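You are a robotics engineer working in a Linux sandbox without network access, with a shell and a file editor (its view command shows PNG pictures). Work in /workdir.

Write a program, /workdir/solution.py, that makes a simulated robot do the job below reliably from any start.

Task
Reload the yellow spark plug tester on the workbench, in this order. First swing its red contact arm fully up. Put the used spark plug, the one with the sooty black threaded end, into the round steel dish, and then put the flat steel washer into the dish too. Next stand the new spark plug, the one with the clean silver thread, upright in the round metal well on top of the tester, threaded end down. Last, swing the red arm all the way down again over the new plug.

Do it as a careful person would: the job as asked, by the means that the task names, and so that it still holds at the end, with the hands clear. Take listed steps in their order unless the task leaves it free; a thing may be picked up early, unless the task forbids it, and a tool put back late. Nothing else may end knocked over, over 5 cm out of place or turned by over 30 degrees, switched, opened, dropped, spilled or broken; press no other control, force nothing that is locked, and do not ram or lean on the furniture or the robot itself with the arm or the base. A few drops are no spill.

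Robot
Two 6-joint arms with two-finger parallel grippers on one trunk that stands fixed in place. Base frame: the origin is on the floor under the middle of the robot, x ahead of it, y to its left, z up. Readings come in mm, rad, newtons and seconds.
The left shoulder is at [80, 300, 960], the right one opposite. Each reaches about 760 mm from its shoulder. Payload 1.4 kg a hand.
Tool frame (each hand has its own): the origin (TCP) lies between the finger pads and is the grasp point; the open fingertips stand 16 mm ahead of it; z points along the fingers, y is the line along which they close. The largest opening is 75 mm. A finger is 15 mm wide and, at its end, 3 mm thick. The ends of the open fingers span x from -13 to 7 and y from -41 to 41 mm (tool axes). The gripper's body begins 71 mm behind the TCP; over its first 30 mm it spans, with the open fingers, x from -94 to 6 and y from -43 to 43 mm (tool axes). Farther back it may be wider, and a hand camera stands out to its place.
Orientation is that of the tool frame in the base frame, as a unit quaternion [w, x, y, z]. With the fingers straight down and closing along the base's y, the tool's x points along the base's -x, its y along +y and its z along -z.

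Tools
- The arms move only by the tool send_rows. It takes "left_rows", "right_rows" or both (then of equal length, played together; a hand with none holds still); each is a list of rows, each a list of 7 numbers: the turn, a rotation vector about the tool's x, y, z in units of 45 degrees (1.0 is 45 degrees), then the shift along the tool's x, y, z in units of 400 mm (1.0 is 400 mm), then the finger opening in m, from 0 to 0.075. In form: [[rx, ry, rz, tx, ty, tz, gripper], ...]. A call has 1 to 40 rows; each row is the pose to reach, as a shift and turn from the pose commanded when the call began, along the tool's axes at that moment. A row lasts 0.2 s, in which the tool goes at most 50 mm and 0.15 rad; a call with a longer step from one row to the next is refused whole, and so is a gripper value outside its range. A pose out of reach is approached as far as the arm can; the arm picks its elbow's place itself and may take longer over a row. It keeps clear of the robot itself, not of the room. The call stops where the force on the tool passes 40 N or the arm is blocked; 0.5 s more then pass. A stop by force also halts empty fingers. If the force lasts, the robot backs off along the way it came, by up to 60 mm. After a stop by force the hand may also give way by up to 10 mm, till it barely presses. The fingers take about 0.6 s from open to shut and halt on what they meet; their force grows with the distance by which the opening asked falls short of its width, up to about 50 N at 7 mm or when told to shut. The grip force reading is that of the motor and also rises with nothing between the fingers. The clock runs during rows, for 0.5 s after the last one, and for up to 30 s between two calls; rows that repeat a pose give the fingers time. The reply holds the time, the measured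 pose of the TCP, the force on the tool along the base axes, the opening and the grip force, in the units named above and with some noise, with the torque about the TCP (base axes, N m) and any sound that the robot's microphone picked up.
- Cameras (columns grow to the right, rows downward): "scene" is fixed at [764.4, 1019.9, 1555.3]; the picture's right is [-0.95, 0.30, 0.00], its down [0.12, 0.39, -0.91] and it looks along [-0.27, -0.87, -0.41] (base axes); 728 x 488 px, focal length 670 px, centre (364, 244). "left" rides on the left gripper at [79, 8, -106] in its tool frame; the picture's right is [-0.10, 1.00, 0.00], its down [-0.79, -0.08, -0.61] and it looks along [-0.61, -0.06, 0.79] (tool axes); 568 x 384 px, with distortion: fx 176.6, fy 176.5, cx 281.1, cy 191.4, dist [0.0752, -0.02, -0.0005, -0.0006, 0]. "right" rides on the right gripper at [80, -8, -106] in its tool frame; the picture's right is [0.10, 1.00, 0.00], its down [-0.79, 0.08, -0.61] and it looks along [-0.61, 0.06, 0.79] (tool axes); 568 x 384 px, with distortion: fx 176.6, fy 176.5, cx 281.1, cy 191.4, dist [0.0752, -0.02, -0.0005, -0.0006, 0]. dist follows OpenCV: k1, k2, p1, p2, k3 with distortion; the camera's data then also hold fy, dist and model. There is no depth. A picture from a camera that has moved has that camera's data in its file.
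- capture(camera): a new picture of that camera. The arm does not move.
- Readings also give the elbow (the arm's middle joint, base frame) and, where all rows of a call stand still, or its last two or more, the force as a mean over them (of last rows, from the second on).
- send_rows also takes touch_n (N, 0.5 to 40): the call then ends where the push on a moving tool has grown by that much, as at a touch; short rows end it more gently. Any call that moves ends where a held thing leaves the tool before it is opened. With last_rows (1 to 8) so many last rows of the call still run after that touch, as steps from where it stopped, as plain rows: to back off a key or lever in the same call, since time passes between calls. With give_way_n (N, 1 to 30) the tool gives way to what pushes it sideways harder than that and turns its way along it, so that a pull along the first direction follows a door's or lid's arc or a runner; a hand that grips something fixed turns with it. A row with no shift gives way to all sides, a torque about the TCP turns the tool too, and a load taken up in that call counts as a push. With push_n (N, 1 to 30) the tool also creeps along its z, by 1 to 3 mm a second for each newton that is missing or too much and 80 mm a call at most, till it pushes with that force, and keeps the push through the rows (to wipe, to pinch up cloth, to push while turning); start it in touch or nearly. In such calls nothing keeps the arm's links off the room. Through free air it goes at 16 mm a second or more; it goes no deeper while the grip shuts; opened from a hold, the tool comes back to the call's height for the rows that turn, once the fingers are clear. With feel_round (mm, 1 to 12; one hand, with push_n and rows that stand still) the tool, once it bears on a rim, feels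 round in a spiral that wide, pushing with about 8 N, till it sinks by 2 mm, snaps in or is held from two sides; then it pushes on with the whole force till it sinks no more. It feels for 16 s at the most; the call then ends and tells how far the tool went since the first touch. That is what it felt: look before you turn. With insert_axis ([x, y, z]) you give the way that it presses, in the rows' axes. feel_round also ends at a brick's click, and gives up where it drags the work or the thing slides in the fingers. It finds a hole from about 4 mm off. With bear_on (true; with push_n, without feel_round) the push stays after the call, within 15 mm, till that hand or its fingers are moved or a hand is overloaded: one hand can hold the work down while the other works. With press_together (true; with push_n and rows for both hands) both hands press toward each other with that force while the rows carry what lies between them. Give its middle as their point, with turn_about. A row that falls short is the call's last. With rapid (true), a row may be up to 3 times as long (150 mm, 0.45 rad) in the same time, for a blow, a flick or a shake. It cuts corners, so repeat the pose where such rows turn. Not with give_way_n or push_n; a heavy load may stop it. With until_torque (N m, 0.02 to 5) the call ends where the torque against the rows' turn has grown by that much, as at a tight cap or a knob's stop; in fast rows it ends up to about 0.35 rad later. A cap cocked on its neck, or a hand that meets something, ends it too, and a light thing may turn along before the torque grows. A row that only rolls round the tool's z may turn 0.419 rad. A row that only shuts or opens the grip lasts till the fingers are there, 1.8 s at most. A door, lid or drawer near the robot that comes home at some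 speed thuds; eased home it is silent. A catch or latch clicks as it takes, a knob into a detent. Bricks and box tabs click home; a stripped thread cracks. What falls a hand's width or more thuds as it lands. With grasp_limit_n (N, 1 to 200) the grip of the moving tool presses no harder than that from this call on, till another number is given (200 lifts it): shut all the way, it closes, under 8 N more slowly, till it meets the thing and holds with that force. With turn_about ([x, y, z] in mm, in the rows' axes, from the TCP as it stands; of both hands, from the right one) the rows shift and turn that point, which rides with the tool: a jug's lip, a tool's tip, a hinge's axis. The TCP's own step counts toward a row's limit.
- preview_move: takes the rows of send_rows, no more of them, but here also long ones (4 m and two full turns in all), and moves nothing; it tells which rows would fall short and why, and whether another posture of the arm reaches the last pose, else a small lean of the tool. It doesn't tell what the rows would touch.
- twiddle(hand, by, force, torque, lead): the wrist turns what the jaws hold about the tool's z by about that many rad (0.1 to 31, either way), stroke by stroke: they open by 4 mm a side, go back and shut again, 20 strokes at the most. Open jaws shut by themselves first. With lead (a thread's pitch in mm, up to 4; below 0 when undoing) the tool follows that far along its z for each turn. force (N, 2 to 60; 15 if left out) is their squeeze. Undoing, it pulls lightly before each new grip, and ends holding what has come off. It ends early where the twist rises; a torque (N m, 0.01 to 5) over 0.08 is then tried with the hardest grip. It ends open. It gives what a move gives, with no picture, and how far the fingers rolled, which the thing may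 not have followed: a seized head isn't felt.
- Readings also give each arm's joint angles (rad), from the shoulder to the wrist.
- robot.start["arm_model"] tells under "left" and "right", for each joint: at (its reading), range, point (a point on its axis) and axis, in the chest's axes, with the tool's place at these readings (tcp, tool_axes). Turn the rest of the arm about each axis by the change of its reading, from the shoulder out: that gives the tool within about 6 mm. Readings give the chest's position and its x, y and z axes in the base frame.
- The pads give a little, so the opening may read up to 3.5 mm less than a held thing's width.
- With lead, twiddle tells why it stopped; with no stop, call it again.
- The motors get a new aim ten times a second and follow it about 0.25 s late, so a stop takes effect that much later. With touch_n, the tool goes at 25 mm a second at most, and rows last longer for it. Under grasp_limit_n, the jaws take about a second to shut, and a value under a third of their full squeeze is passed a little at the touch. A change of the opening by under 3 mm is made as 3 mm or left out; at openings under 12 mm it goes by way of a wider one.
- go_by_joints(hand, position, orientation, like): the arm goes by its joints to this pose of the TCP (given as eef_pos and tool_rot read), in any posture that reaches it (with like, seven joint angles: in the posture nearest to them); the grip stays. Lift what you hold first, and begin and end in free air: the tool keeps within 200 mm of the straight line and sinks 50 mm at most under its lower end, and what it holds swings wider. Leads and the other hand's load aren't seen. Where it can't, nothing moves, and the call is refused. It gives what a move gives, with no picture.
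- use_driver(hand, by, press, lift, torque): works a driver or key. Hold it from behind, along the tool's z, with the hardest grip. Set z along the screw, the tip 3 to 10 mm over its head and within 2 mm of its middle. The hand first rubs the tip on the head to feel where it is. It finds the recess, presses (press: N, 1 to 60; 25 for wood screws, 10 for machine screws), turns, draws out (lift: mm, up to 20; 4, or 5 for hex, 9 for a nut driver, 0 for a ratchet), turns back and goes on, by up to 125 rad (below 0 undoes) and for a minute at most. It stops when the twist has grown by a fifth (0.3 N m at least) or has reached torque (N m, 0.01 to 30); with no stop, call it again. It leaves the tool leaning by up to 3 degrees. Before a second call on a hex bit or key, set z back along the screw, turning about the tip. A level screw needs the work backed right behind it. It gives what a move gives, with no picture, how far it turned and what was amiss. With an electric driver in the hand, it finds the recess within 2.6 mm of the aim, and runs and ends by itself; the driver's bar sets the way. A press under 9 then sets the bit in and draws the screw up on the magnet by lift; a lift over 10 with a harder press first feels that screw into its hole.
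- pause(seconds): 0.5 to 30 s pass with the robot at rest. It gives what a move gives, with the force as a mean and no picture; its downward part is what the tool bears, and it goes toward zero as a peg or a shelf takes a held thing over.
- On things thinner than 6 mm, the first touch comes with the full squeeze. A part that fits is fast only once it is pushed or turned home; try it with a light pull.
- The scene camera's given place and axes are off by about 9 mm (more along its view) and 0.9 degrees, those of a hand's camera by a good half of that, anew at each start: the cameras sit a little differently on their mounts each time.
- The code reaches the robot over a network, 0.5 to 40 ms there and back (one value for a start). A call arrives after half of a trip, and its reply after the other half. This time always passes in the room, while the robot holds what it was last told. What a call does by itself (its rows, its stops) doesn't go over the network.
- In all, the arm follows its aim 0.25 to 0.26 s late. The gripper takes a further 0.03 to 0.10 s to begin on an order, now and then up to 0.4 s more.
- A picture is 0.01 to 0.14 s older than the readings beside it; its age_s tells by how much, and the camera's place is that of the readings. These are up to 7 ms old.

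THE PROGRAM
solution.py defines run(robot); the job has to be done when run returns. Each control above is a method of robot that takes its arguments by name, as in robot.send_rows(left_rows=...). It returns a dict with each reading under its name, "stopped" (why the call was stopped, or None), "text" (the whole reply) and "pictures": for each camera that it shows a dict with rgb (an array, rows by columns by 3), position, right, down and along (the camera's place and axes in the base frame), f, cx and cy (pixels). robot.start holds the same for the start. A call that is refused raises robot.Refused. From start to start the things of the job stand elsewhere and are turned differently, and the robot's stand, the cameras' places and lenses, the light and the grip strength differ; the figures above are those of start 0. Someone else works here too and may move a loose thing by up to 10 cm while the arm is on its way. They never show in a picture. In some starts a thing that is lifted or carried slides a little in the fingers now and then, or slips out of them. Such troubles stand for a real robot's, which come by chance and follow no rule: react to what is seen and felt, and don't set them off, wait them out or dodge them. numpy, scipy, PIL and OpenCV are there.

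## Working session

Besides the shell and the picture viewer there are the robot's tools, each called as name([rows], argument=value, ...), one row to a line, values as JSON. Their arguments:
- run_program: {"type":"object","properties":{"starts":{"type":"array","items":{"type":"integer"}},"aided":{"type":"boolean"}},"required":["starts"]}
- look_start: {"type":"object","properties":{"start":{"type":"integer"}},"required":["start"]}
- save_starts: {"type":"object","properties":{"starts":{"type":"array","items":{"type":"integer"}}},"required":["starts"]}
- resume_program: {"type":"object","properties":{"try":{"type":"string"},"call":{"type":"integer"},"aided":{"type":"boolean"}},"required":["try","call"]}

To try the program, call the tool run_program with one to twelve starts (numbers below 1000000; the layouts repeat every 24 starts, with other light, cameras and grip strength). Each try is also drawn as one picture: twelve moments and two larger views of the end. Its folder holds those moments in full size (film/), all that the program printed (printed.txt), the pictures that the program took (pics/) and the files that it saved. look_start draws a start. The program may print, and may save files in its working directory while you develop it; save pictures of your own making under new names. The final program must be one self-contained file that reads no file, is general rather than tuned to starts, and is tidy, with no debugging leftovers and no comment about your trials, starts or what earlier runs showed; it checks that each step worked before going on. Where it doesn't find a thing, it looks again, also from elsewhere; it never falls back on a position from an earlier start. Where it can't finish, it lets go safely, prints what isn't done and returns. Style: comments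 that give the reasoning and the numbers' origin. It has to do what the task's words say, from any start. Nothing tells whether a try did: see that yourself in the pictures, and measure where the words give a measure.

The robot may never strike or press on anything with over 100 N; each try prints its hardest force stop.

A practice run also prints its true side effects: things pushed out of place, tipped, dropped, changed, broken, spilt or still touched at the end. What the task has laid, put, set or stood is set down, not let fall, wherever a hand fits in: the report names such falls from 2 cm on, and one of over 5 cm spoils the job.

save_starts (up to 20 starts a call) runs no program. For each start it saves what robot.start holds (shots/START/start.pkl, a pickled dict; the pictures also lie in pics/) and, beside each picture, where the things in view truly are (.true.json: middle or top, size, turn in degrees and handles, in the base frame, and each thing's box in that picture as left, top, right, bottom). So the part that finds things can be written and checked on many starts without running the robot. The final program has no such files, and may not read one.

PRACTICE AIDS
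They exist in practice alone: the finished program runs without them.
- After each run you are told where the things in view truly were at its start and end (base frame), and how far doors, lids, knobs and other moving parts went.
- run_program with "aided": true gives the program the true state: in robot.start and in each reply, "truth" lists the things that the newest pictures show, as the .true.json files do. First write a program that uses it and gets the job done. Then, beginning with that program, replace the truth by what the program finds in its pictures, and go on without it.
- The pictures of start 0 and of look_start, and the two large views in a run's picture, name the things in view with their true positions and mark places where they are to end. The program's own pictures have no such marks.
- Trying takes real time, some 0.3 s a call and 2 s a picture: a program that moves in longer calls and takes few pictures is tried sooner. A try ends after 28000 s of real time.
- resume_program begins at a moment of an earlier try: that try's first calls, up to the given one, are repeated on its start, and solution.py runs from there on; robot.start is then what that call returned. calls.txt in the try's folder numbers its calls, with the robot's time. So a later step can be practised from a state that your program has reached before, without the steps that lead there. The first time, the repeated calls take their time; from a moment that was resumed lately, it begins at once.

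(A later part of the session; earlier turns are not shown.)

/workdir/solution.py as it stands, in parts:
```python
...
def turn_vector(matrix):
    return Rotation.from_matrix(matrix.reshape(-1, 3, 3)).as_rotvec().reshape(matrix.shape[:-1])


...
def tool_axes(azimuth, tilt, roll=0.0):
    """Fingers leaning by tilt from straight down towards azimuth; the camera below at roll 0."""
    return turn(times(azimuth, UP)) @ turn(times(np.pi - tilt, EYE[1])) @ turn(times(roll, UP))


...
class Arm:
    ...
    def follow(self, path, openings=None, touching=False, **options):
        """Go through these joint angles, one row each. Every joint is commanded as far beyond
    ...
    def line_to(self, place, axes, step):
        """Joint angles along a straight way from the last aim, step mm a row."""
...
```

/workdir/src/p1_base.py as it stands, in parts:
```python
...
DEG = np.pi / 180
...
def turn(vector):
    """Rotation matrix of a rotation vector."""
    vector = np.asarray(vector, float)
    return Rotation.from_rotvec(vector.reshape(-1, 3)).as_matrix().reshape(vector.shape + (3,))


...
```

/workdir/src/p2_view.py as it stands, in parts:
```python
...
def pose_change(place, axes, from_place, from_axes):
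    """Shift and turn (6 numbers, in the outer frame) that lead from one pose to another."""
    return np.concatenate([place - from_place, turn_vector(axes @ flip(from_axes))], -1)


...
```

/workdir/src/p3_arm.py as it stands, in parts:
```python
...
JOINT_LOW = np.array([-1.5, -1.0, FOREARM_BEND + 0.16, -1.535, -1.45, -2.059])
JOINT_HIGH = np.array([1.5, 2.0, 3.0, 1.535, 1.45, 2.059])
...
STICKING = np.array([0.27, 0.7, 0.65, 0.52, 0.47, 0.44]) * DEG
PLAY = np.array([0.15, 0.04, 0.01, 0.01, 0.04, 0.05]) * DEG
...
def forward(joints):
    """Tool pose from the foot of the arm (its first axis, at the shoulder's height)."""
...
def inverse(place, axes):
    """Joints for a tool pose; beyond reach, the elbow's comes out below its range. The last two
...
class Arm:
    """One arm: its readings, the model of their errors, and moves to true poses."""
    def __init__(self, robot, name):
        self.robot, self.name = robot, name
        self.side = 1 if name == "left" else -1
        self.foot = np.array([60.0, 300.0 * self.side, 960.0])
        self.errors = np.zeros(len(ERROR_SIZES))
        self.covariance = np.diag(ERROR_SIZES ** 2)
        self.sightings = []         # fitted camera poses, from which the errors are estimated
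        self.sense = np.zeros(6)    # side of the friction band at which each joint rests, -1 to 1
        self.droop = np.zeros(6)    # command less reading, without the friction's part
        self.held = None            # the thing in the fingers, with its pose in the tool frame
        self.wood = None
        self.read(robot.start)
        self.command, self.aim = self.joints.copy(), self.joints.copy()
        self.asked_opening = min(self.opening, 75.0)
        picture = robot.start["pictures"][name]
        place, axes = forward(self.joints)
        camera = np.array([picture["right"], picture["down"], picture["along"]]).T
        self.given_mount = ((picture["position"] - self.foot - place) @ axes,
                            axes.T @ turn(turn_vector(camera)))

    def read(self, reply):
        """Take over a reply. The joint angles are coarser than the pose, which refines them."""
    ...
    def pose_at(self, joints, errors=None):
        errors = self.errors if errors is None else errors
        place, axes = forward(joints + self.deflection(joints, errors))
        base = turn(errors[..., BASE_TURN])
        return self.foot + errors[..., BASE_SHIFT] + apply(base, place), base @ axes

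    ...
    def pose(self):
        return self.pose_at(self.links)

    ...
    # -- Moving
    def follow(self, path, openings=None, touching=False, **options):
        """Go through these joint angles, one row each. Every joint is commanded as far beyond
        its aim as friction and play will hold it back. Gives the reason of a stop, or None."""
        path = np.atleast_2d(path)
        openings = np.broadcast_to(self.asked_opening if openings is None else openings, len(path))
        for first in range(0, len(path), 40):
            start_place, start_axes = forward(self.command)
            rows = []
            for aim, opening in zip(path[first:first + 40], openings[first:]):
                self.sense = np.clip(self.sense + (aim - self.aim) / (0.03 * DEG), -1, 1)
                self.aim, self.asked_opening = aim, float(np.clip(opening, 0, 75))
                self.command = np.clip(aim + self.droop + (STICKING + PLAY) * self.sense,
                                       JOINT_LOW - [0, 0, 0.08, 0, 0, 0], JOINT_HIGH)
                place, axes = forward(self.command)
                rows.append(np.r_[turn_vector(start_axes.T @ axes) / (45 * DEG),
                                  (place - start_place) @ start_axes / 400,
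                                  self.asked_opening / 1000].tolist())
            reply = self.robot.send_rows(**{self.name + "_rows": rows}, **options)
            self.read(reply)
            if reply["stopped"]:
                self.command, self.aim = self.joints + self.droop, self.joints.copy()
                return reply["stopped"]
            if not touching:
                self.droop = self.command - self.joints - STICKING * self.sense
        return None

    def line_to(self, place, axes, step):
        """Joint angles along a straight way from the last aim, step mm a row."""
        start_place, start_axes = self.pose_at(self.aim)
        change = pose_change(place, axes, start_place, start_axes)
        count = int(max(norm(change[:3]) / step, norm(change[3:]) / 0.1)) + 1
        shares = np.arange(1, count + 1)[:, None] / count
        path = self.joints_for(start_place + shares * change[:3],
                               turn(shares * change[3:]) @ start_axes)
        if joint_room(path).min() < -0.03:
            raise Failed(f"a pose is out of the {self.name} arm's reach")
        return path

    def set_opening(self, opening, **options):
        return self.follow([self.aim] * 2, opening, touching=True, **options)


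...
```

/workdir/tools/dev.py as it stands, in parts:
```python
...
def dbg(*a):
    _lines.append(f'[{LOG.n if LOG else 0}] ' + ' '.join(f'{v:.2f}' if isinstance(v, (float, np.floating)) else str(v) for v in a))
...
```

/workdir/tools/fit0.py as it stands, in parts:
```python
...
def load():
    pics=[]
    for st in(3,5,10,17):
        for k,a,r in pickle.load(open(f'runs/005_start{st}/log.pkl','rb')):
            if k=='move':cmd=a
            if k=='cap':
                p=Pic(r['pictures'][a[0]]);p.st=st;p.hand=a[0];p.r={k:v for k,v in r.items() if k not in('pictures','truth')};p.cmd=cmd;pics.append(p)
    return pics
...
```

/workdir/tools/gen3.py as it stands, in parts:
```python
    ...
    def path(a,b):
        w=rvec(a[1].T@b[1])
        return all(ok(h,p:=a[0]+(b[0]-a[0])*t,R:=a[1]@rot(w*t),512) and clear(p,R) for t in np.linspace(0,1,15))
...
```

```bash
cd /workdir && grep -v "sight right tester" runs/007_start7/dbg.txt | cut -c1-170; grep "sight right tester" runs/007_start7/dbg.txt | head -5; tail -1 runs/007_start3/dbg.txt
```

```text
[4] sight left fingers doubt 6.13 n 53.01 0.68 chi 2.61 [1.1 1.2 6.3]
[4] tester [644.4  17.  900. ] [  -0.    -0.  -119.8]
[4] sight left tester doubt 38.44 n 96.85 0.65 chi 0.89 [  0.7  -0.1 -17. ]
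[6] sight left fingers doubt 1.23 n 59.06 0.76 chi 1.18 [-0.1 -0.   0.6]
[6] sight left tester doubt 2.55 n 101.96 0.71 chi 6.01 [3.5 1.1 2.9]
[8] sight left fingers doubt 1.04 n 39.03 0.50 chi 0.11 [-0.1 -0.1 -0.2]
[8] sight left tester doubt 2.33 n 94.17 0.68 chi 1.72 [-1.2 -0.2 -1.4]
[10] sight left fingers doubt 1.02 n 62.08 0.80 chi 0.13 [ 0.   0.1 -0.1]
[10] sight left tester doubt 1.94 n 97.90 0.62 chi 0.48 [-0.5 -0.1 -1.2]
[12] sight right fingers doubt 6.13 n 59.63 0.76 chi 0.80 [-2.3  3.7  3.2]
[14] sight right fingers doubt 1.24 n 57.76 0.74 chi 0.29 [-0.   0.1 -0.2]
[16] sight right fingers doubt 1.05 n 64.16 0.82 chi 0.11 [ 0.1  0.  -0. ]
[18] sight right fingers doubt 1.02 n 58.89 0.75 chi 0.27 [ 0.  -0.1  0.1]
[20] sight left fingers doubt 1.00 n 62.81 0.81 chi 0.19 [-0.   0.1  0. ]
[20] sight left tester doubt 2.74 n 52.46 0.64 chi 5.29 [ 2.2  2.  -1.9]
[20]  err [ 0.3 -2.9 -1.2] [-0.1  0.3 -0. ] dq [-2.4  5.7 -7.1  3.9 -0.8 -3.4] F [0.1 0.4 1.3] 35.60
[21]  err [-0.1 -1.7  1. ] [ 0.2  0.  -0.2] dq [-1.5  2.8 -7.2  5.6  0.3  1.5] F [-1.  -0.2  0.1] 35.60
[22] sight left fingers doubt 0.99 n 62.94 0.81 chi 0.22 [-0.1  0.   0.1]
[22] sight left tester doubt 1.17 n 52.18 0.65 chi 1.48 [ 0.6 -0.6 -0.4]
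[23]  err [-1.3 -0.1 -6.9] [ 0.3  0.4 -0.1] dq [-0.9 -0.1 12.  -7.   0.   1. ] F [ 6.9 -3.6  2.9] 35.60
[24] sight left tester doubt 1.11 n 53.61 0.64 chi 4.52 [-0.  -1.3 -1.2]
[25]  err [-0.6  1.  -3.8] [-0.2  0.6 -0. ] dq [ 2.  -0.1  5.6 -1.3  4.4 -3.6] F [ 0.9 -1.1 -1.8] 35.60
[26] sight left tester doubt 1.09 n 53.74 0.66 chi 1.68 [ 0.1 -0.9 -0.7]
[27]  err [0.6 1.1 6.4] [-0.7 -0.6  0.1] dq [ 2.  -5.6  0.8 -4.2  1.8 -2.5] F [-6.   4.  -3.1] 35.60
[28]  err [ 1.8 -0.6  6.5] [-0.3 -0.7  0.1] dq [  0.1   0.7 -10.5   2.6  -1.3   0.5] F [-0.6  2.1  0.4] 35.60
[29]  err [-0.   0.4 -1.8] [0.1 0.3 0. ] dq [ 0.3  1.3 -0.2  1.7  0.  -0.4] F [-7.4  4.5 -3.3] 35.60
[30]  err [ 1.2 -0.2 -0.6] [0.1 0.1 0.1] dq [ 0.2  4.1 -6.3  3.7 -0.7  0.1] F [ 4.2 -3.1  1.6] 35.60
[31] sight left tester doubt 1.05 n 48.07 0.61 chi 5.26 [ 1.2  1.6 -0.4]
[32] sight right fingers doubt 1.00 n 49.54 0.64 chi 0.03 [ 0.1 -0.1 -0. ]
[33] grip err [ 0.4 -1.6 -2.7] [ 0.1  0.3 -0.1] dq [-1.1  4.6 -3.3  1.6  0.3 -0. ] F [ 2.2 -2.6  3.2] 19.60
[35] sight right fingers doubt 1.00 n 49.71 0.64 chi 0.03 [ 0.1 -0.1 -0.1]
[35] 6 -0.7 err [-1.3 -0.  -9.9] [ 0.6  1.1 -0.1] dq [-0.7  4.3  6.4  1.5  0.3 -0. ] F [-1.1  1.6 -2.7] 13.60
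[37] 16 4.2 err [ -4.    2.4 -14.7] [1.3 2.2 0. ] dq [-0.2  3.4  8.6 13.4 -0.1  0.5] F [-0.1 -0.2 -1.9] 13.60
[39] 26 9.2 err [ -8.4   3.7 -19.2] [ 2.   3.4 -0. ] dq [-1.3 -0.1 13.  26.4 -0.6  0.4] F [-6.8  4.3 -2.5] 13.60
[41] 36 20.7 err [-10.    5.8 -16.1] [2.1 3.6 0. ] dq [-0.3 -5.2 11.5 35.6 -0.4  1.1] F [-10.5   5.2  -3.6] 13.60
[43] 46 38.3 err [-5.1  3.7 -7.7] [1.  1.8 0.2] dq [ 0.1 -5.3  9.  16.7 -2.1 -0.4] F [ 0.5 -0.6  1.3] 13.60
[45] 56 51.0 err [-3.3  0.5 -5.9] [0.7 1.  0.1] dq [-1.9 -2.4  6.6  8.4 -2.7  0.6] F [-7.3  5.1 -3. ] 13.40
[47] 66 60.5 err [-3.5  1.1 -5.5] [0.8 0.9 0.2] dq [-2.  -4.6 10.   6.7 -4.5  1.3] F [-4.9  3.2 -1.4] 13.20
[49] 76 71.3 err [-2.2  0.6 -4.3] [0.8 0.8 0.1] dq [-1.5 -1.   2.1  9.5 -3.1  2. ] F [ 3.1 -1.1  1.4] 13.20
[51] 86 80.7 err [-1.8  1.3 -4.8] [0.9 0.7 0.2] dq [-1.  -2.2  5.5  7.2 -4.   3.5] F [-10.6   7.2  -5.7] 13.20
[53] 96 89.9 err [-2.   1.4 -4. ] [0.8 0.5 0.6] dq [-2.  -4.5  9.4  3.7 -8.3  3.2] F [-9.   6.3 -2.4] 13.20
[55] 106 98.9 err [-2.3  1.8 -3.4] [0.9 0.6 0.6] dq [-1.9 -6.1 10.2  5.2 -8.7  3.7] F [-7.   5.  -0.6] 13.20
[57] 116 109.7 err [-0.7  0.8 -2.8] [0.7 0.3 0.6] dq [-2.  -0.9  2.1  5.1 -8.7  3.8] F [-9.9  6.3 -4. ] 13.20
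[59] 126 110.0 err [-3.   2.2  3.8] [0.7 0.  0.6] dq [ -1.8 -11.1   8.7   5.9  -8.3   4.7] F [-9.4  6.7 -1.9] 13.20
[63] open 110.0 err [-0.7  0.6 -4.7] [ 0.6 -0.1  0.5] dq [ -2.1  -5.   18.3 -11.5  -7.9   4.5] F [ 8.2 -5.1  2.2] 36.20
[66] 100 102.8 err [ 1.3 -1.  -7.1] [ 0.3 -0.4  0. ] dq [ -1.   -0.4  19.1 -21.1  -1.9   4.3] F [-2.5  1.  -3.1] 13.20
[68] 90 91.3 err [-0.6 -0.2 -5. ] [ 0.4 -0.4 -0.1] dq [ -1.2  -6.   23.5 -19.   -1.6   5.7] F [ 9.7 -5.4  2.8] 13.20
[70] 80 84.0 err [ 1.6 -1.8 -5. ] [ 0.4 -0.8 -0.1] dq [ -1.8   0.3  15.9 -21.4  -2.6   7.3] F [ 8.6 -4.7  2.4] 13.40
[72] 70 74.9 err [ 2.6 -1.6 -4.5] [ 0.6 -0.7 -0.2] dq [ -1.    4.8   4.8 -12.6  -1.3   8.3] F [ 7.8 -4.3  1.7] 13.60
[74] 60 64.0 err [ 0.7 -1.7 -4.2] [ 0.7 -0.5 -0.2] dq [-2.3  1.7  7.4 -9.8 -2.8  8.4] F [ 2.5 -2.6 -1.6] 13.60
[76] 50 54.5 err [ 0.9 -1.7 -3.3] [ 0.7 -0.6 -0.3] dq [-2.1  1.9  5.8 -9.4 -2.   8.3] F [ 9.3 -6.6  0.8] 13.60
[78] 40 45.0 err [ 1.5 -0.9 -2.9] [ 0.4 -0.7 -0.3] dq [ -0.7   0.4   9.7 -14.5  -0.1   7.7] F [ 0.  -1.  -1.2] 13.60
[79] SOUND heard: thud
[81] open -4.0 err [-0.9  0.5 -6.1] [ 0.9  0.2 -0.3] dq [-0.7 -0.6  9.9 -3.2 -0.2  7.5] F [ 6.2 -3.3  1.3] 35.60
[81] cpu 3.09
[12] sight right tester doubt 39.59 n 71.18 0.78 chi 3.23 [ 10.3  -6.5 -12.3]
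[14] sight right tester doubt 2.63 n 54.96 0.74 chi 2.14 [ 1.1 -1.5 -1.4]
[16] sight right tester doubt 2.46 n 82.76 0.75 chi 3.43 [-2.5  1.2 -1.7]
[18] sight right tester doubt 2.08 n 74.48 0.75 chi 0.61 [-0.5 -0.2 -1.3]
[32] sight right tester doubt 1.81 n 72.54 0.73 chi 0.22 [-0.3 -0.1 -0.5]
[81] cpu 3.09
```

View /workdir/runs/007_start7/film.png

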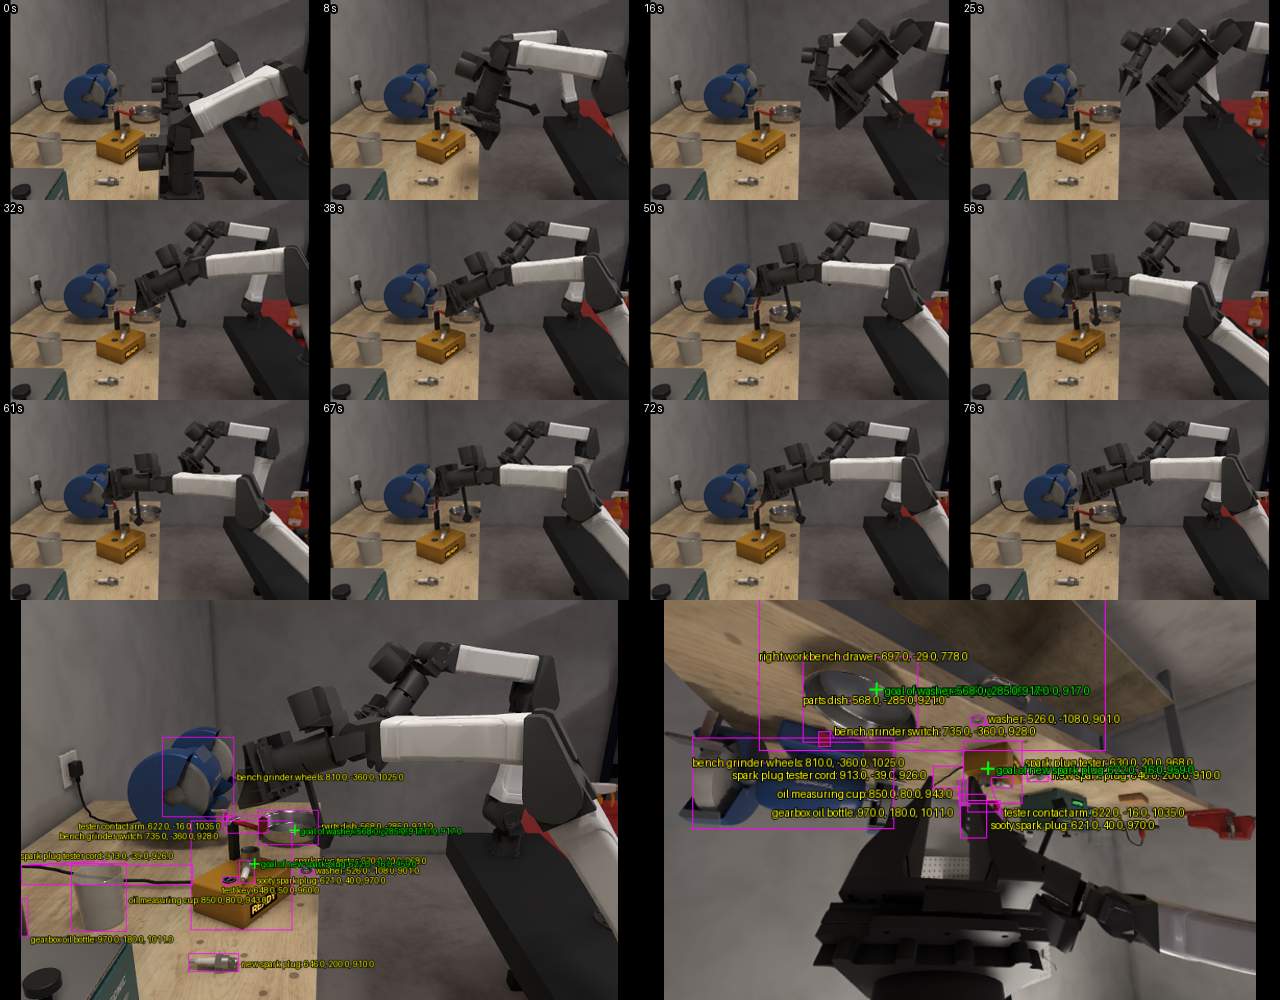

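```bash
cd /workdir && cat > tools/fr.py <<'EOF'
import sys, pickle, numpy as np
sys.path.insert(0,'/workdir')
src=''.join(open(f'/workdir/src/{n}').read() for n in ('p1_base.py','p2_view.py','p3_arm.py'))
exec(src)
np.set_printoptions(precision=2, suppress=True, linewidth=220)
class R: pass
def series(run, name):
    log=pickle.load(open(run+'/log.pkl','rb'))
    r=R(); r.start=log[0][2]
    a=Arm(r,name); place,axes=forward(a.joints); out=[]
    for n,(k,kw,rep) in enumerate(log):
        if k=='send_rows' and name+'_rows' in kw:
            rows=np.array(kw[name+'_rows'])
            P=place+rows[:,3:6]*400@axes.T; A=axes@turn(rows[:,:3]*45*DEG)
            place,axes=P[-1],A[-1]
            a.read(rep)
            out.append((n,inverse(P,A),a.joints.copy(),a.force.copy(),np.array(rep[name+'_wrist_torque']),rep['clock']))
    return out
if __name__=='__main__':
    s=series(sys.argv[1],sys.argv[2]); pc=pq=None
    for n,c,q,f,t,clk in s[:int(sys.argv[3])]:
        if pc is not None: print(n,len(c),'dcmd',(c[-1]-pc)/DEG,'dq',(q-pq)/DEG,'c-q',(c[-1]-q)/DEG)
        pc,pq=c[-1],q
EOF
python3 tools/fr.py runs/007_start7 left 14; python3 tools/fr.py runs/007_start3 left 14
```

```text
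3 7 dcmd [-11.45  -2.7  -16.3   -3.67   5.56   8.48] dq [-11.21  -2.66 -16.53  -3.39   5.1    8.1 ] c-q [-0.27 -0.39 -0.23 -0.11  0.26  0.27]
5 10 dcmd [ -4.62  19.08  -8.44  -1.93  -4.23 -30.  ] dq [ -4.79  18.24  -8.29  -2.01  -3.82 -29.65] c-q [-0.11  0.44 -0.39 -0.03 -0.16 -0.07]
7 19 dcmd [ -0.32 -15.57  16.75 -14.1   10.67  77.84] dq [ -0.19 -14.61  16.01 -13.59  10.19  77.3 ] c-q [-0.24 -0.52  0.35 -0.54  0.33  0.46]
9 14 dcmd [  6.24 -22.31  17.16  -1.27  -3.31 -45.88] dq [  6.05 -22.65  17.32  -1.49  -2.59 -44.88] c-q [-0.04 -0.19  0.19 -0.32 -0.39 -0.54]
19 18 dcmd [-20.12  32.08 -12.9  -41.87  -8.92 -11.19] dq [-19.82  31.25 -12.31 -41.48  -9.01 -11.53] c-q [-0.34  0.64 -0.4  -0.71 -0.31 -0.2 ]
21 2 dcmd [ 0.04  3.03 -2.29 -1.38  0.   -0.13] dq [-0.11  3.31 -3.01 -0.82  0.03  0.02] c-q [-0.19  0.37  0.32 -1.27 -0.33 -0.35]
23 1 dcmd [ 0.56 -1.9   2.28 -0.72  0.87  0.14] dq [ 0.22 -0.51  2.19 -1.41  0.09 -0.  ] c-q [ 0.15 -1.03  0.42 -0.57  0.44 -0.2 ]
25 1 dcmd [ 0.63 -0.22 -0.83  0.41  0.28 -0.32] dq [ 0.54 -0.22 -0.27  0.28  0.56 -0.5 ] c-q [ 0.24 -1.02 -0.15 -0.44  0.17 -0.03]
27 3 dcmd [-0.47  7.83 -8.17  0.71 -0.68  0.26] dq [-0.11  5.87 -6.79 -0.44 -0.29  0.08] c-q [-0.12  0.94 -1.53  0.71 -0.23  0.15]
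28 1 dcmd [-0.2   0.56 -0.08  0.42 -0.18  0.25] dq [-0.2   0.63 -1.13  0.68 -0.31  0.3 ] c-q [-0.13  0.87 -0.48  0.45 -0.1   0.11]
29 1 dcmd [-0.01 -0.07  1.05 -0.26  0.13 -0.05] dq [ 0.02  0.06  1.03 -0.09  0.13 -0.08] c-q [-0.16  0.73 -0.46  0.28 -0.1   0.14]
30 1 dcmd [-0.03 -0.13  0.02 -0.17 -0.    0.04] dq [-0.01  0.28 -0.6   0.2  -0.07  0.05] c-q [-0.18  0.32  0.16 -0.1  -0.03  0.13]
33 2 dcmd [-0.02 -0.41  0.63 -0.37  0.07 -0.01] dq [-0.13  0.05  0.29 -0.21  0.1  -0.01] c-q [-0.07 -0.14  0.5  -0.25 -0.06  0.14]
3 7 dcmd [-12.21  -2.8  -15.7   -4.47   4.26   8.8 ] dq [-11.8   -2.94 -15.    -4.75   4.33   8.17] c-q [-0.07 -0.56 -0.33 -0.33  0.35  0.57]
5 9 dcmd [ -2.44  19.54  -7.74  -2.59  -1.28 -29.14] dq [ -2.48  18.04  -7.1   -3.16  -1.02 -28.36] c-q [-0.03  0.94 -0.97  0.24  0.09 -0.22]
7 19 dcmd [  0.01 -13.9   14.09 -11.89  11.13  77.5 ] dq [  0.06 -11.97  12.44 -11.07  10.67  76.97] c-q [-0.07 -1.    0.68 -0.59  0.55  0.31]
9 14 dcmd [  7.19 -22.76  17.97  -1.44  -2.58 -45.52] dq [  6.78 -23.12  18.26  -2.12  -1.98 -44.99] c-q [ 0.34 -0.64  0.38  0.09 -0.05 -0.21]
19 18 dcmd [-25.21  20.57   2.41 -44.38 -12.18 -14.13] dq [-24.77  19.42   2.08 -43.5  -12.14 -14.01] c-q [-0.1   0.51  0.71 -0.79 -0.1  -0.34]
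21 2 dcmd [ 0.09  3.57 -4.01 -1.92 -0.48 -0.41] dq [ 0.02  3.41 -2.82 -1.96 -0.07 -0.38] c-q [-0.03  0.67 -0.48 -0.75 -0.5  -0.36]
23 1 dcmd [ 0.07 -0.7   0.1   0.03 -0.48 -0.03] dq [-0.01 -0.04 -0.13 -0.43 -0.7   0.08] c-q [ 0.05  0.01 -0.25 -0.28 -0.27 -0.48]
25 1 dcmd [ 0.12 -0.38  1.    0.45  0.22 -0.12] dq [ 0.11 -0.05  0.5  -0.16  0.02 -0.47] c-q [ 0.05 -0.33  0.25  0.33 -0.07 -0.12]
27 3 dcmd [ 0.88  7.46 -5.85 -0.56  1.28  0.65] dq [ 0.76  6.4  -4.94 -0.13  1.05  0.37] c-q [ 0.18  0.73 -0.66 -0.1   0.15  0.15]
28 1 dcmd [-0.39 -0.17 -0.19 -0.43 -0.71  0.03] dq [-0.28  0.11 -0.59 -0.13 -0.36  0.21] c-q [ 0.07  0.45 -0.26 -0.39 -0.2  -0.03]
29 1 dcmd [-0.1  -0.28  0.4  -0.29 -0.36 -0.18] dq [ 0.08  0.02 -0.05 -0.35 -0.19 -0.08] c-q [-0.11  0.15  0.2  -0.33 -0.37 -0.13]
30 1 dcmd [-0.18 -0.3   0.46  0.06 -0.17 -0.1 ] dq [-0.12 -0.05  0.55 -0.34 -0.22 -0.01] c-q [-0.17 -0.09  0.1   0.07 -0.32 -0.22]
33 2 dcmd [-0.06 -0.25 -0.09  0.4   0.05 -0.09] dq [-0.02 -0.05  0.09  0.55 -0.06 -0.22] c-q [-0.21 -0.29 -0.08 -0.08 -0.21 -0.09]
```

```bash
cd /workdir && cat > tools/fr2.py <<'EOF'
import sys; sys.argv=['x']
exec(open('/workdir/tools/fr.py').read().split("if __name__")[0])
def tau(q,f,t):
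    J=pose_change(*forward(q+1e-4*np.eye(6)),*forward(q))/1e-4
    return J[:,:3]@f/1000+J[:,3:]@t
for run in ('runs/007_start7','runs/007_start3'):
    s=series(run,'left')
    for n,c,q,f,t,clk in s[:14]:
        print(n,'c-q',(c[-1]-q)/DEG,'tau',-tau(q,f,t),clk)
EOF
python3 tools/fr2.py
```

```text
1 c-q [-0.03 -0.35 -0.46  0.16 -0.2  -0.12] tau [-0.1  -0.51 -0.05  0.43  0.07 -0.02] 1.4
3 c-q [-0.27 -0.39 -0.23 -0.11  0.26  0.27] tau [ 0.04 -1.63 -1.71 -0.71  0.08  0.08] 4.7
5 c-q [-0.11  0.44 -0.39 -0.03 -0.16 -0.07] tau [-0.13 -0.56 -1.32 -1.19  0.1  -0.21] 8.3
7 c-q [-0.24 -0.52  0.35 -0.54  0.33  0.46] tau [-0.33  0.86  1.69  1.2   0.12 -0.15] 12.7
9 c-q [-0.04 -0.19  0.19 -0.32 -0.39 -0.54] tau [ 0.05  0.44  1.74  1.3  -0.05 -0.11] 16.1
19 c-q [-0.34  0.64 -0.4  -0.71 -0.31 -0.2 ] tau [-0.15  0.58  0.42  0.09 -0.   -0.06] 32.4
21 c-q [-0.19  0.37  0.32 -1.27 -0.33 -0.35] tau [ 0.39  0.04 -0.15 -0.19 -0.09  0.  ] 33.5
23 c-q [ 0.15 -1.03  0.42 -0.57  0.44 -0.2 ] tau [-0.23  0.74  2.27  1.59  0.09  0.  ] 34.4
25 c-q [ 0.24 -1.02 -0.15 -0.44  0.17 -0.03] tau [ 0.32 -1.18 -0.66 -0.19 -0.09 -0.01] 35.2
27 c-q [-0.12  0.94 -1.53  0.71 -0.23  0.15] tau [-0.31 -1.05 -2.26 -1.58  0.06  0.02] 36.4
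28 c-q [-0.13  0.87 -0.48  0.45 -0.1   0.11] tau [-0.94  0.41  0.   -0.12  0.25 -0.03] 37.1
29 c-q [-0.16  0.73 -0.46  0.28 -0.1   0.14] tau [-0.14 -0.97 -2.46 -1.72  0.07 -0.09] 38.0
30 c-q [-0.18  0.32  0.16 -0.1  -0.03  0.13] tau [ 0.41  0.35  1.29  0.95 -0.14  0.01] 38.7
33 c-q [-0.07 -0.14  0.5  -0.25 -0.06  0.14] tau [ 0.72  1.48  1.75  0.98 -0.18  0.02] 39.8
1 c-q [ 0.34 -0.7   0.37 -0.61  0.42 -0.06] tau [ 0.22 -0.32  0.55  0.82 -0.07 -0.01] 1.3
3 c-q [-0.07 -0.56 -0.33 -0.33  0.35  0.57] tau [-0.05 -1.17 -0.85 -0.12  0.09 -0.  ] 4.5
5 c-q [-0.03  0.94 -0.97  0.24  0.09 -0.22] tau [-0.47 -0.1  -0.3  -0.3   0.16 -0.08] 7.9
7 c-q [-0.07 -1.    0.68 -0.59  0.55  0.31] tau [ 0.17 -0.63 -1.09 -0.74 -0.03  0.16] 12.3
9 c-q [ 0.34 -0.64  0.38  0.09 -0.05 -0.21] tau [ 0.05  0.47  1.64  1.24 -0.04 -0.08] 15.7
19 c-q [-0.1   0.51  0.71 -0.79 -0.1  -0.34] tau [-0.26  0.81  0.64  0.21  0.04 -0.06] 32.0
21 c-q [-0.03  0.67 -0.48 -0.75 -0.5  -0.36] tau [-0.35 -0.59 -2.59 -1.85  0.06 -0.08] 33.0
23 c-q [ 0.05  0.01 -0.25 -0.28 -0.27 -0.48] tau [ 0.09 -0.36 -2.03 -1.42 -0.06 -0.07] 33.7
25 c-q [ 0.05 -0.33  0.25  0.33 -0.07 -0.12] tau [-0.17  0.54  1.33  0.83  0.02 -0.01] 34.5
27 c-q [ 0.18  0.73 -0.66 -0.1   0.15  0.15] tau [ 0.59  0.23 -0.66 -0.65 -0.17  0.14] 35.7
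28 c-q [ 0.07  0.45 -0.26 -0.39 -0.2  -0.03] tau [-0.57  0.44  0.58  0.27  0.09 -0.01] 36.5
29 c-q [-0.11  0.15  0.2  -0.33 -0.37 -0.13] tau [ 0.05  0.7   0.71  0.32 -0.02 -0.  ] 37.2
30 c-q [-0.17 -0.09  0.1   0.07 -0.32 -0.22] tau [ 0.19  0.72  2.36  1.59 -0.07 -0.03] 37.9
33 c-q [-0.21 -0.29 -0.08 -0.08 -0.21 -0.09] tau [-0.08  0.47  2.04  1.43  0.11 -0.06] 39.3
```

```bash
cd /workdir && cat > tools/e6.py <<'EOF'
def run(robot):
    a = Arm(robot, 'left')
    p, R = a.pose
    a.follow(a.line_to(p + [-20, 0, 125], tool_axes(0, 8 * DEG), 40))
    def raw(d, n=1):
        place, axes = forward(a.command)
        rows = [[0,0,0,*(np.array(d,float) @ axes / 400 * (k+1)/n), 0.03] for k in range(n)]
        a.command = inverse(place + d, axes)
        a.read(robot.send_rows(left_rows=rows))
    def show(tag):
        dbg(tag, 'c', forward(a.command)[0] - base, 'pos', forward(a.joints)[0] - base, 'c-q', (a.command - a.joints) / DEG * 10, 'F', a.force)
    for P, A in (([560, 200, 1010], tool_axes(-20 * DEG, 70 * DEG)),):
        a.follow(a.line_to(np.array(P, float), A, 40)); base = forward(a.command)[0]; show('arrive')
        for k in range(5): a.read(robot.pause(seconds=0.5)); show('pause')
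        for k in range(5): raw([0,0,0]); show('zero')
        for d in ([0,0,-1.5], [0,0,1.5], [0,1.5,0], [0,-1.5,0], [1.5,0,0], [-1.5,0,0]):
            for k in range(8): raw(d); show('step')
        for k in range(3): a.read(robot.pause(seconds=3)); show('pause3')
EOF
cat src/p[1-4]*.py tools/e6.py tools/dev.py > solution.py
```

```text
(no output)
```

run_program(starts=[7], aided=true)

```text
start 7: the program ran to its end; ended at 60 s after 63 calls; force stops 0; side effects: none; picture: runs/008_start7/film.png
truly, at the start (base frame, mm): tester contact arm middle [621.0, -15.0, 1035.0], turned to -4.0 degrees (shut 0.0, open 110.0); sooty spark plug middle [621.0, 40.0, 970.0], turned -180.0 degrees; parts dish middle [568.0, -285.0, 921.0], turned -106.0 degrees; washer middle [526.0, -108.0, 901.0], turned -147.0 degrees; new spark plug middle [646.0, 200.0, 910.0], turned 90.0 degrees; tester well top [621.0, -15.0, 959.0], turned 150.0 degrees; cleaner start key middle [684.0, 395.0, 944.0], slid to -0.0 (shut 0.0, open 2.0); bench grinder switch middle [735.0, -360.0, 928.0], turned to -7.0 degrees (shut -7.0, open 7.0); test key middle [648.0, 50.0, 960.0], slid to -0.0 (shut 0.0, open 2.0); spark plug tester middle [630.0, 20.0, 968.0], turned -120.0 degrees; ultrasonic cleaner middle [773.0, 450.0, 975.0], turned -90.0 degrees; sanding block middle [590.0, 670.0, 915.0], turned -100.0 degrees; right workbench drawer middle [697.0, -29.0, 778.0], slid to 0.0 (shut 0.0, open 415.0); cleaner lid middle [769.0, 450.0, 1054.0], turned to -0.0 degrees (shut 0.0, open 105.0); bench grinder wheels middle [810.0, -360.0, 1025.0], turned to 0.0 degrees (shut 0.0, open 180.0)
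truly, at the end (base frame, mm): tester contact arm middle [621.0, -15.0, 1035.0], turned to -4.0 degrees (shut 0.0, open 110.0); sooty spark plug middle [621.0, 40.0, 970.0], turned -180.0 degrees; parts dish middle [568.0, -285.0, 921.0], turned -106.0 degrees; washer middle [526.0, -108.0, 901.0], turned -147.0 degrees; new spark plug middle [646.0, 200.0, 910.0], turned 90.0 degrees; tester well top [621.0, -15.0, 959.0], turned 150.0 degrees; test key middle [648.0, 50.0, 960.0], slid to -0.0 (shut 0.0, open 2.0); spark plug tester middle [630.0, 20.0, 968.0], turned -120.0 degrees; cleaner start key middle [684.0, 395.0, 944.0], slid to -0.0 (shut 0.0, open 2.0); oil measuring cup middle [850.0, 80.0, 943.0], turned 180.0 degrees; ultrasonic cleaner middle [773.0, 450.0, 975.0], turned -90.0 degrees; cleaner lid middle [769.0, 450.0, 1054.0], turned to -0.0 degrees (shut 0.0, open 105.0); right workbench drawer middle [697.0, -29.0, 778.0], slid to 0.0 (shut 0.0, open 415.0); bench grinder switch middle [735.0, -360.0, 928.0], turned to -7.0 degrees (shut -7.0, open 7.0); gearbox oil bottle middle [970.0, 180.0, 1011.0], turned -90.0 degrees; spark plug tester cord middle [912.0, -39.0, 927.0]
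truly, parts that move: tester contact arm turns from 0 (shut) to 110 (open) degrees: -4 at the start, -4 to -4 on the way, -4 at the end; cleaner start key slides from 0 (shut) to 2 (open) mm: -0 at the start, -0 to -0 on the way, -0 at the end; bench grinder switch turns from -7 (shut) to 7 (open) degrees: -7 at the start, -7 to -7 on the way, -7 at the end; test key slides from 0 (shut) to 2 (open) mm: -0 at the start, -0 to -0 on the way, -0 at the end; right workbench drawer slides from 0 (shut) to 415 (open) mm: 0 at the start, 0 to 0 on the way, 0 at the end; cleaner lid turns from 0 (shut) to 105 (open) degrees: -0 at the start, -0 to -0 on the way, -0 at the end; bench grinder wheels turns from 0 (shut) to 180 (open) degrees: 0 at the start, 0 to 0 on the way, 0 at the end
```

```bash
cd /workdir && cut -c1-150 runs/008_start7/dbg.txt | sed 's/  */ /g'
```

```text
[2] arrive c [0. 0. 0.] pos [-0.1 2.5 6.3] c-q [-2.4 6.9 4.7 -8.7 2.1 3.9] F [-1.7 0.3 2.3]
[3] pause c [0. 0. 0.] pos [-0.1 2.5 6.3] c-q [-2.5 6.9 4.8 -8.9 2. 3.6] F [-1. 1.1 1.7]
[4] pause c [0. 0. 0.] pos [-0.1 2.5 6.3] c-q [-2.5 6.9 4.8 -8.9 2. 3.6] F [-0.6 0.9 0.8]
[5] pause c [0. 0. 0.] pos [-0.1 2.5 6.3] c-q [-2.5 6.9 4.8 -8.9 2. 3.6] F [-1.2 0.3 2.7]
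[6] pause c [0. 0. 0.] pos [-0.1 2.5 6.3] c-q [-2.5 6.9 4.8 -8.9 2. 3.6] F [-1.3 -0.4 2.4]
[7] pause c [0. 0. 0.] pos [-0.1 2.5 6.3] c-q [-2.5 6.9 4.8 -8.9 2. 3.6] F [-0.2 0.2 1.3]
[8] zero c [-0. 0. 0.] pos [0.5 1.3 6.2] c-q [-1.1 5.8 2.5 -1.8 1.7 1.9] F [0.8 0.7 1.8]
[9] zero c [-0. 0. 0.] pos [0.4 1.3 6.2] c-q [-1.1 5.8 2.9 -2.6 1.7 1.8] F [ 0. -0.1 2.1]
[10] zero c [-0. 0. 0.] pos [0.4 1.3 6.2] c-q [-1.1 5.8 2.9 -2.6 1.7 1.8] F [-0.6 -0.1 1.8]
[11] zero c [-0. 0. 0.] pos [0.4 1.3 6.2] c-q [-1.1 5.8 2.9 -2.6 1.7 1.8] F [0.2 0.4 0.9]
[12] zero c [-0. 0. 0.] pos [0.4 1.3 6.2] c-q [-1.1 5.8 2.9 -2.6 1.7 1.8] F [ 0. -0.1 2.5]
[13] step c [-0. 0. -1.5] pos [0.2 1.2 5.4] c-q [-1. 6.8 3.8 -4.8 1.7 1.8] F [1.1 0.5 2.7]
[14] step c [-0. 0. -3.] pos [0.1 1.4 3.9] c-q [-1.2 7. 3.8 -5.5 1.7 1.8] F [-0.4 -0.2 1.8]
[15] step c [-0. 0. -4.5] pos [-0.6 1.9 1.6] c-q [-1.9 7.7 2.2 -6. 0.8 1.7] F [-0.1 0. 1.7]
[16] step c [-0. 0. -6.] pos [0. 1.8 0.6] c-q [-1.9 7.1 4.2 -7.1 0.8 1.7] F [-0.5 0.2 2.4]
[17] step c [-0. 0. -7.5] pos [-0.6 1.5 -1.3] c-q [-1.2 8. 1.8 -5.6 1.8 1.8] F [-0.1 0.6 2.5]
[18] step c [-0. 0. -9.] pos [ 0.5 1.9 -2.3] c-q [-2.1 6.6 3.8 -5. 0.8 1.6] F [-0.2 0. 2. ]
[19] step c [ -0. 0. -10.5] pos [ 0.7 1.4 -4.7] c-q [-1.5 5.1 4.6 -5.6 0.9 1.7] F [ 2.6 -0.5 1.5]
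[20] step c [ -0. 0. -12.] pos [ 0.1 1.4 -6. ] c-q [-1.5 6.5 3.8 -6.6 0.8 1.7] F [0.8 0. 0.8]
[21] step c [ -0. 0. -10.5] pos [ 0. 1.1 -6. ] c-q [-1.1 5. 1.9 -3.2 0.9 1.8] F [-1.1 0.3 0.7]
[22] step c [-0. 0. -9.] pos [ 0.1 1.4 -5.8] c-q [-1.5 3.9 -0.2 0.2 0.8 1.7] F [ 1.3 -0.4 0.8]
[23] step c [-0. 0. -7.5] pos [ 0.1 1. -5.9] c-q [-1. 2.2 -1.8 3.3 0.9 1.8] F [-2.9 0.8 -0.4]
[24] step c [-0. 0. -6.] pos [-0.3 1.1 -6. ] c-q [-1. 1.3 -3.7 4.7 0.9 1.7] F [-1.6 0.2 -0.8]
[25] step c [-0. 0. -4.5] pos [-0.7 1.4 -6.7] c-q [-1.3 0.2 -5.9 6. 1. 1.7] F [-2.8 0.6 -1.8]
[26] step c [-0. 0. -3.] pos [-1.1 1.4 -7.1] c-q [-1.2 -0.9 -7.5 6.9 1. 1.7] F [-0.7 0.1 -3.7]
[27] step c [-0. 0. -1.5] pos [-0.7 1.4 -6.3] c-q [-1.3 -2.3 -7.9 9. 1. 1.7] F [-1.7 0.8 -2. ]
[28] step c [-0. 0. 0.] pos [-0.3 1.3 -5.3] c-q [-1.3 -3.5 -7.9 10.4 0.9 1.7] F [-1.6 0.2 -1.1]
[29] step c [-0. 1.5 0. ] pos [-0. 2.2 -5.1] c-q [-0.2 -4.1 -5.5 7.5 2.3 2.4] F [-2.2 0.7 -2.1]
[30] step c [-0. 3. 0.] pos [ 0. 2.7 -5. ] c-q [ 1. -4.6 -5. 7.7 3.1 3.3] F [-1.2 -0.3 -0.8]
[31] step c [-0. 4.5 0. ] pos [-0. 2.9 -5. ] c-q [ 2.2 -4.9 -4.6 7.8 2.4 4. ] F [-0.5 -1.2 -0.5]
[32] step c [-0. 6. 0.] pos [-0.2 5. -5.4] c-q [ 1.5 -4.9 -4.4 6.2 2.2 3.9] F [ 0.8 -1.2 -2.1]
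[33] step c [-0. 7.5 0. ] pos [ 0.1 6.8 -5.3] c-q [ 1.2 -5.3 -3.9 6.4 2.7 4. ] F [ 1.2 -1.3 -0.7]
[34] step c [-0. 9. 0.] pos [ 0.3 8.5 -5.5] c-q [ 0.7 -5.9 -3.6 6.5 1.7 3.6] F [ 0.3 -0.2 -2. ]
[35] step c [-0. 10.5 0. ] pos [ 0.6 10.4 -5.2] c-q [ 0.3 -6. -3.1 6.6 1.9 3.4] F [ 2.2 -1.2 -2. ]
[36] step c [-0. 12. 0.] pos [ 0.7 11. -5.1] c-q [ 1.3 -6.4 -2.7 7. 1.8 3.6] F [ 1.1 -0.2 -1.6]
[37] step c [-0. 10.5 0. ] pos [ 0.6 10.1 -5.2] c-q [ 0.3 -6.2 -3. 6.7 0.8 3.6] F [ 1.6 -0.3 -1.7]
[38] step c [-0. 9. 0.] pos [ 0.5 9.2 -5.2] c-q [-1. -6. -3.2 6.6 -1.5 2.8] F [ 1.4 0.2 -1.4]
[39] step c [-0. 7.5 0. ] pos [-0.2 8.4 -5.3] c-q [-1.9 -4.7 -3.7 4.1 -2.6 1.7] F [ 2.2 1.1 -1.8]
[40] step c [-0. 6. 0.] pos [-0.4 7.6 -5.6] c-q [-3.4 -4.5 -4.3 3.8 -4.7 1. ] F [ 0.8 0.5 -1.8]
[41] step c [-0. 4.5 0. ] pos [-0.3 6.5 -5.5] c-q [-3.7 -4.5 -4.1 3.9 -4.7 0.3] F [-1.5 -0.5 -2.6]
[42] step c [-0. 3. 0.] pos [-0.4 5.1 -5.4] c-q [-3.7 -4. -5. 4.9 -4.5 -0.5] F [-1.3 0.5 -1.7]
[43] step c [-0. 1.5 0. ] pos [-0.8 3.9 -5.6] c-q [-4.1 -3.3 -5.5 3.6 -5. -0.7] F [ 0.8 0.6 -2.2]
[44] step c [-0. 0. 0.] pos [-0.7 2.1 -5.6] c-q [-3.3 -3.5 -5.9 4.8 -3.6 -1.3] F [-1.6 0.7 -1.5]
[45] step c [1.5 0. 0. ] pos [-0.1 2. -4.3] c-q [-3. -0.4 -7.6 4.9 -3.7 -1.4] F [-2.4 1.7 -0.8]
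[46] step c [3. 0. 0.] pos [ 1.4 0.5 -1. ] c-q [-1. 2.7 -6.9 5.5 -2.5 -1. ] F [-3.2 1.6 -1.4]
[47] step c [4.5 0. 0. ] pos [3. 0.5 1.8] c-q [-1.2 5.1 -6.1 5.7 -3.1 -1.1] F [-4.2 0.6 -0.6]
[48] step c [6. 0. 0.] pos [4.6 0.4 1.8] c-q [-1.1 5. -6.2 6.2 -2.8 -1. ] F [-4.1 0.8 -2. ]
[49] step c [7.5 0. 0. ] pos [6.1 0.8 3.1] c-q [-1.3 6.4 -5. 3.9 -2.3 -0.8] F [-3.1 1. -1.3]
[50] step c [9. 0. 0.] pos [7.7 0.9 2. ] c-q [-1.3 5.1 -5.5 4.9 -2. -0.8] F [-4.8 0.4 -1.3]
[51] step c [10.5 0. 0. ] pos [7.7 0.7 2. ] c-q [-0.8 8. -9.2 5.8 -1.7 -0.6] F [-4.1 0.8 -1.7]
[52] step c [12. 0. 0.] pos [10. 0.5 1.8] c-q [-0.6 6.4 -8. 6.5 -1.4 -0.5] F [-6.3 0.9 -1.3]
[53] step c [10.5 0. 0. ] pos [9.9 0.6 2.1] c-q [-1. 3.8 -4.3 5.8 -1.7 -0.7] F [-0.5 0.2 0.7]
[54] step c [9. 0. 0.] pos [10. 0.6 2.2] c-q [-1.3 0.9 -0.4 4.9 -1.6 -0.6] F [ 0.2 -0.6 -0.9]
[55] step c [7.5 0. 0. ] pos [ 9.7 -0.2 2.3] c-q [-0.5 -1.9 3.2 4. -1.7 -0.7] F [2.8 0.2 0.3]
[56] step c [6. 0. 0.] pos [8.6 0.7 0.1] c-q [-1.9 -4.6 4.3 2.3 -2.6 -1. ] F [ 3.7 -0.1 0.4]
[57] step c [4.5 0. 0. ] pos [ 6.9 0.1 -2.3] c-q [-1.1 -7. 4.1 1.5 -2.2 -1. ] F [-0.1 -0.1 0.7]
[58] step c [3. 0. 0.] pos [ 5.6 0.2 -3.7] c-q [-1.6 -8.9 4.8 0.7 -3.3 -1.4] F [ 5.2 -0.2 0.1]
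[59] step c [1.5 0. 0. ] pos [ 3.6 0.5 -2.8] c-q [-2. -7.1 4.4 -0.2 -3.6 -1.5] F [ 4.3 -0.6 0.8]
[60] step c [-0. 0. 0.] pos [ 2.4 0.8 -3.5] c-q [-2.3 -8.4 5. -0.6 -3.7 -1.3] F [ 4. 0.7 -0.1]
[61] pause3 c [-0. 0. 0.] pos [ 2.4 0.8 -3.5] c-q [-2.3 -8.4 5. -0.6 -3.7 -1.3] F [ 4.1 -0.2 0.4]
[62] pause3 c [-0. 0. 0.] pos [ 2.4 0.8 -3.5] c-q [-2.3 -8.4 5. -0.6 -3.7 -1.3] F [ 4.3 -0.1 0. ]
[63] pause3 c [-0. 0. 0.] pos [ 2.4 0.8 -3.5] c-q [-2.3 -8.4 5. -0.6 -3.7 -1.3] F [3.8 0.5 0.5]
[63] cpu 0.14
```

```bash
cd /workdir && python3 - <<'EOF'
s=open('src/p3_arm.py').read()
a=s.index('    def follow(self'); b=s.index('    def line_to(self')
s=s[:a]+'''    def follow(self, path, openings=None, touching=False, **options):
        """Go through these joint angles, one row each. Every joint is commanded as far beyond
        its aim as friction and play will hold it back. Gives the reason of a stop, or None."""
        path = np.atleast_2d(path)
        openings = np.broadcast_to(self.asked_opening if openings is None else openings, len(path))
        steps = list(zip(path, np.clip(openings, 0, 75)))
        steps += 2 * steps[-1:]     # the robot's own solver needs two more rows to arrive
        for first in range(0, len(steps), 40):
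            start_place, start_axes = forward(self.command)
            # In touch, what is left of the last aim is the push, and it is to stay as it is.
            reached = self.aim if touching else self.links
            rows, driven = [], np.zeros(6, bool)
            for self.aim, self.asked_opening in steps[first:first + 40]:
                moves = np.abs(self.aim - reached) > 0.04 * DEG
                self.sense = np.where(moves, np.sign(self.aim - reached), self.sense)
                reached, driven = np.where(moves, self.aim, reached), driven | moves
                ahead = reached + self.droop + (self.sticking + PLAY) * self.sense
                self.command = np.clip(np.where(moves, ahead, self.command),
                                       JOINT_LOW - [0, 0, 0.08, 0, 0, 0], JOINT_HIGH)
                place, axes = forward(self.command)
                rows.append(np.r_[turn_vector(start_axes.T @ axes) / (45 * DEG),
                                  (place - start_place) @ start_axes / 400,
                                  self.asked_opening / 1000].tolist())
            reply = self.robot.send_rows(**{self.name + "_rows": rows}, **options)
            self.read(reply)
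            if reply["stopped"]:
                self.command, self.aim = self.joints + self.droop, self.joints.copy()
                return reply["stopped"]
            if not touching:
                miss = driven * (reached - self.links)
                self.droop = np.clip(self.droop + 0.5 * miss, -STICKING, STICKING)
                self.sticking = np.clip(self.sticking + 0.25 * miss * self.sense,
                                        0.3 * STICKING, 1.7 * STICKING)
        return None

'''+s[b:]
s=s.replace("""        self.droop = np.zeros(6)    # command""","""        self.sticking = STICKING    # refined after each free move, as is the droop
        self.droop = np.zeros(6)    # command""")
s=s.replace("self.follow([self.aim] * 2, opening,","self.follow(self.aim, opening,")
open('src/p3_arm.py','w').write(s)
EOF
cat > tools/e6.py <<'EOF'
def run(robot):
    rng = np.random.default_rng(1)
    for name in ('left', 'right'):
        a = Arm(robot, name); s = a.side
        p, R = a.pose
        a.follow(a.line_to(p + [-20, 0, 125], tool_axes(0, 8 * DEG), 40))
        def e(): return a.pose[0] - a.pose_at(a.aim)[0]
        for P, A in (([560, 200*s, 1080], tool_axes(-20 *s* DEG, 70 * DEG)), ([520, 200*s, 1010], tool_axes(-10*s * DEG, 25 * DEG, 0.5)), ([600, 230*s, 1090], tool_axes(-10*s * DEG, 60 * DEG))):
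            P = np.array(P, float)
            a.follow(a.line_to(P, A, 40)); out = [e()]
            for k in range(3): a.follow(a.aim); out.append(e())
            dbg('settle', *out)
            out = []
            for k in range(1, 6): a.follow(a.line_to(P - [0, 0, 6 * k], A, 4)); out.append(e())
            dbg('down  ', *out)
        dbg(a.droop / DEG * 10, a.sticking / DEG * 10)
        a.follow(a.line_to(np.array([300, 350*s, 1050.]), tool_axes(0, 0.35), 40))
EOF
cat src/p[1-4]*.py tools/e6.py tools/dev.py > solution.py
```

```text
(no output)
```

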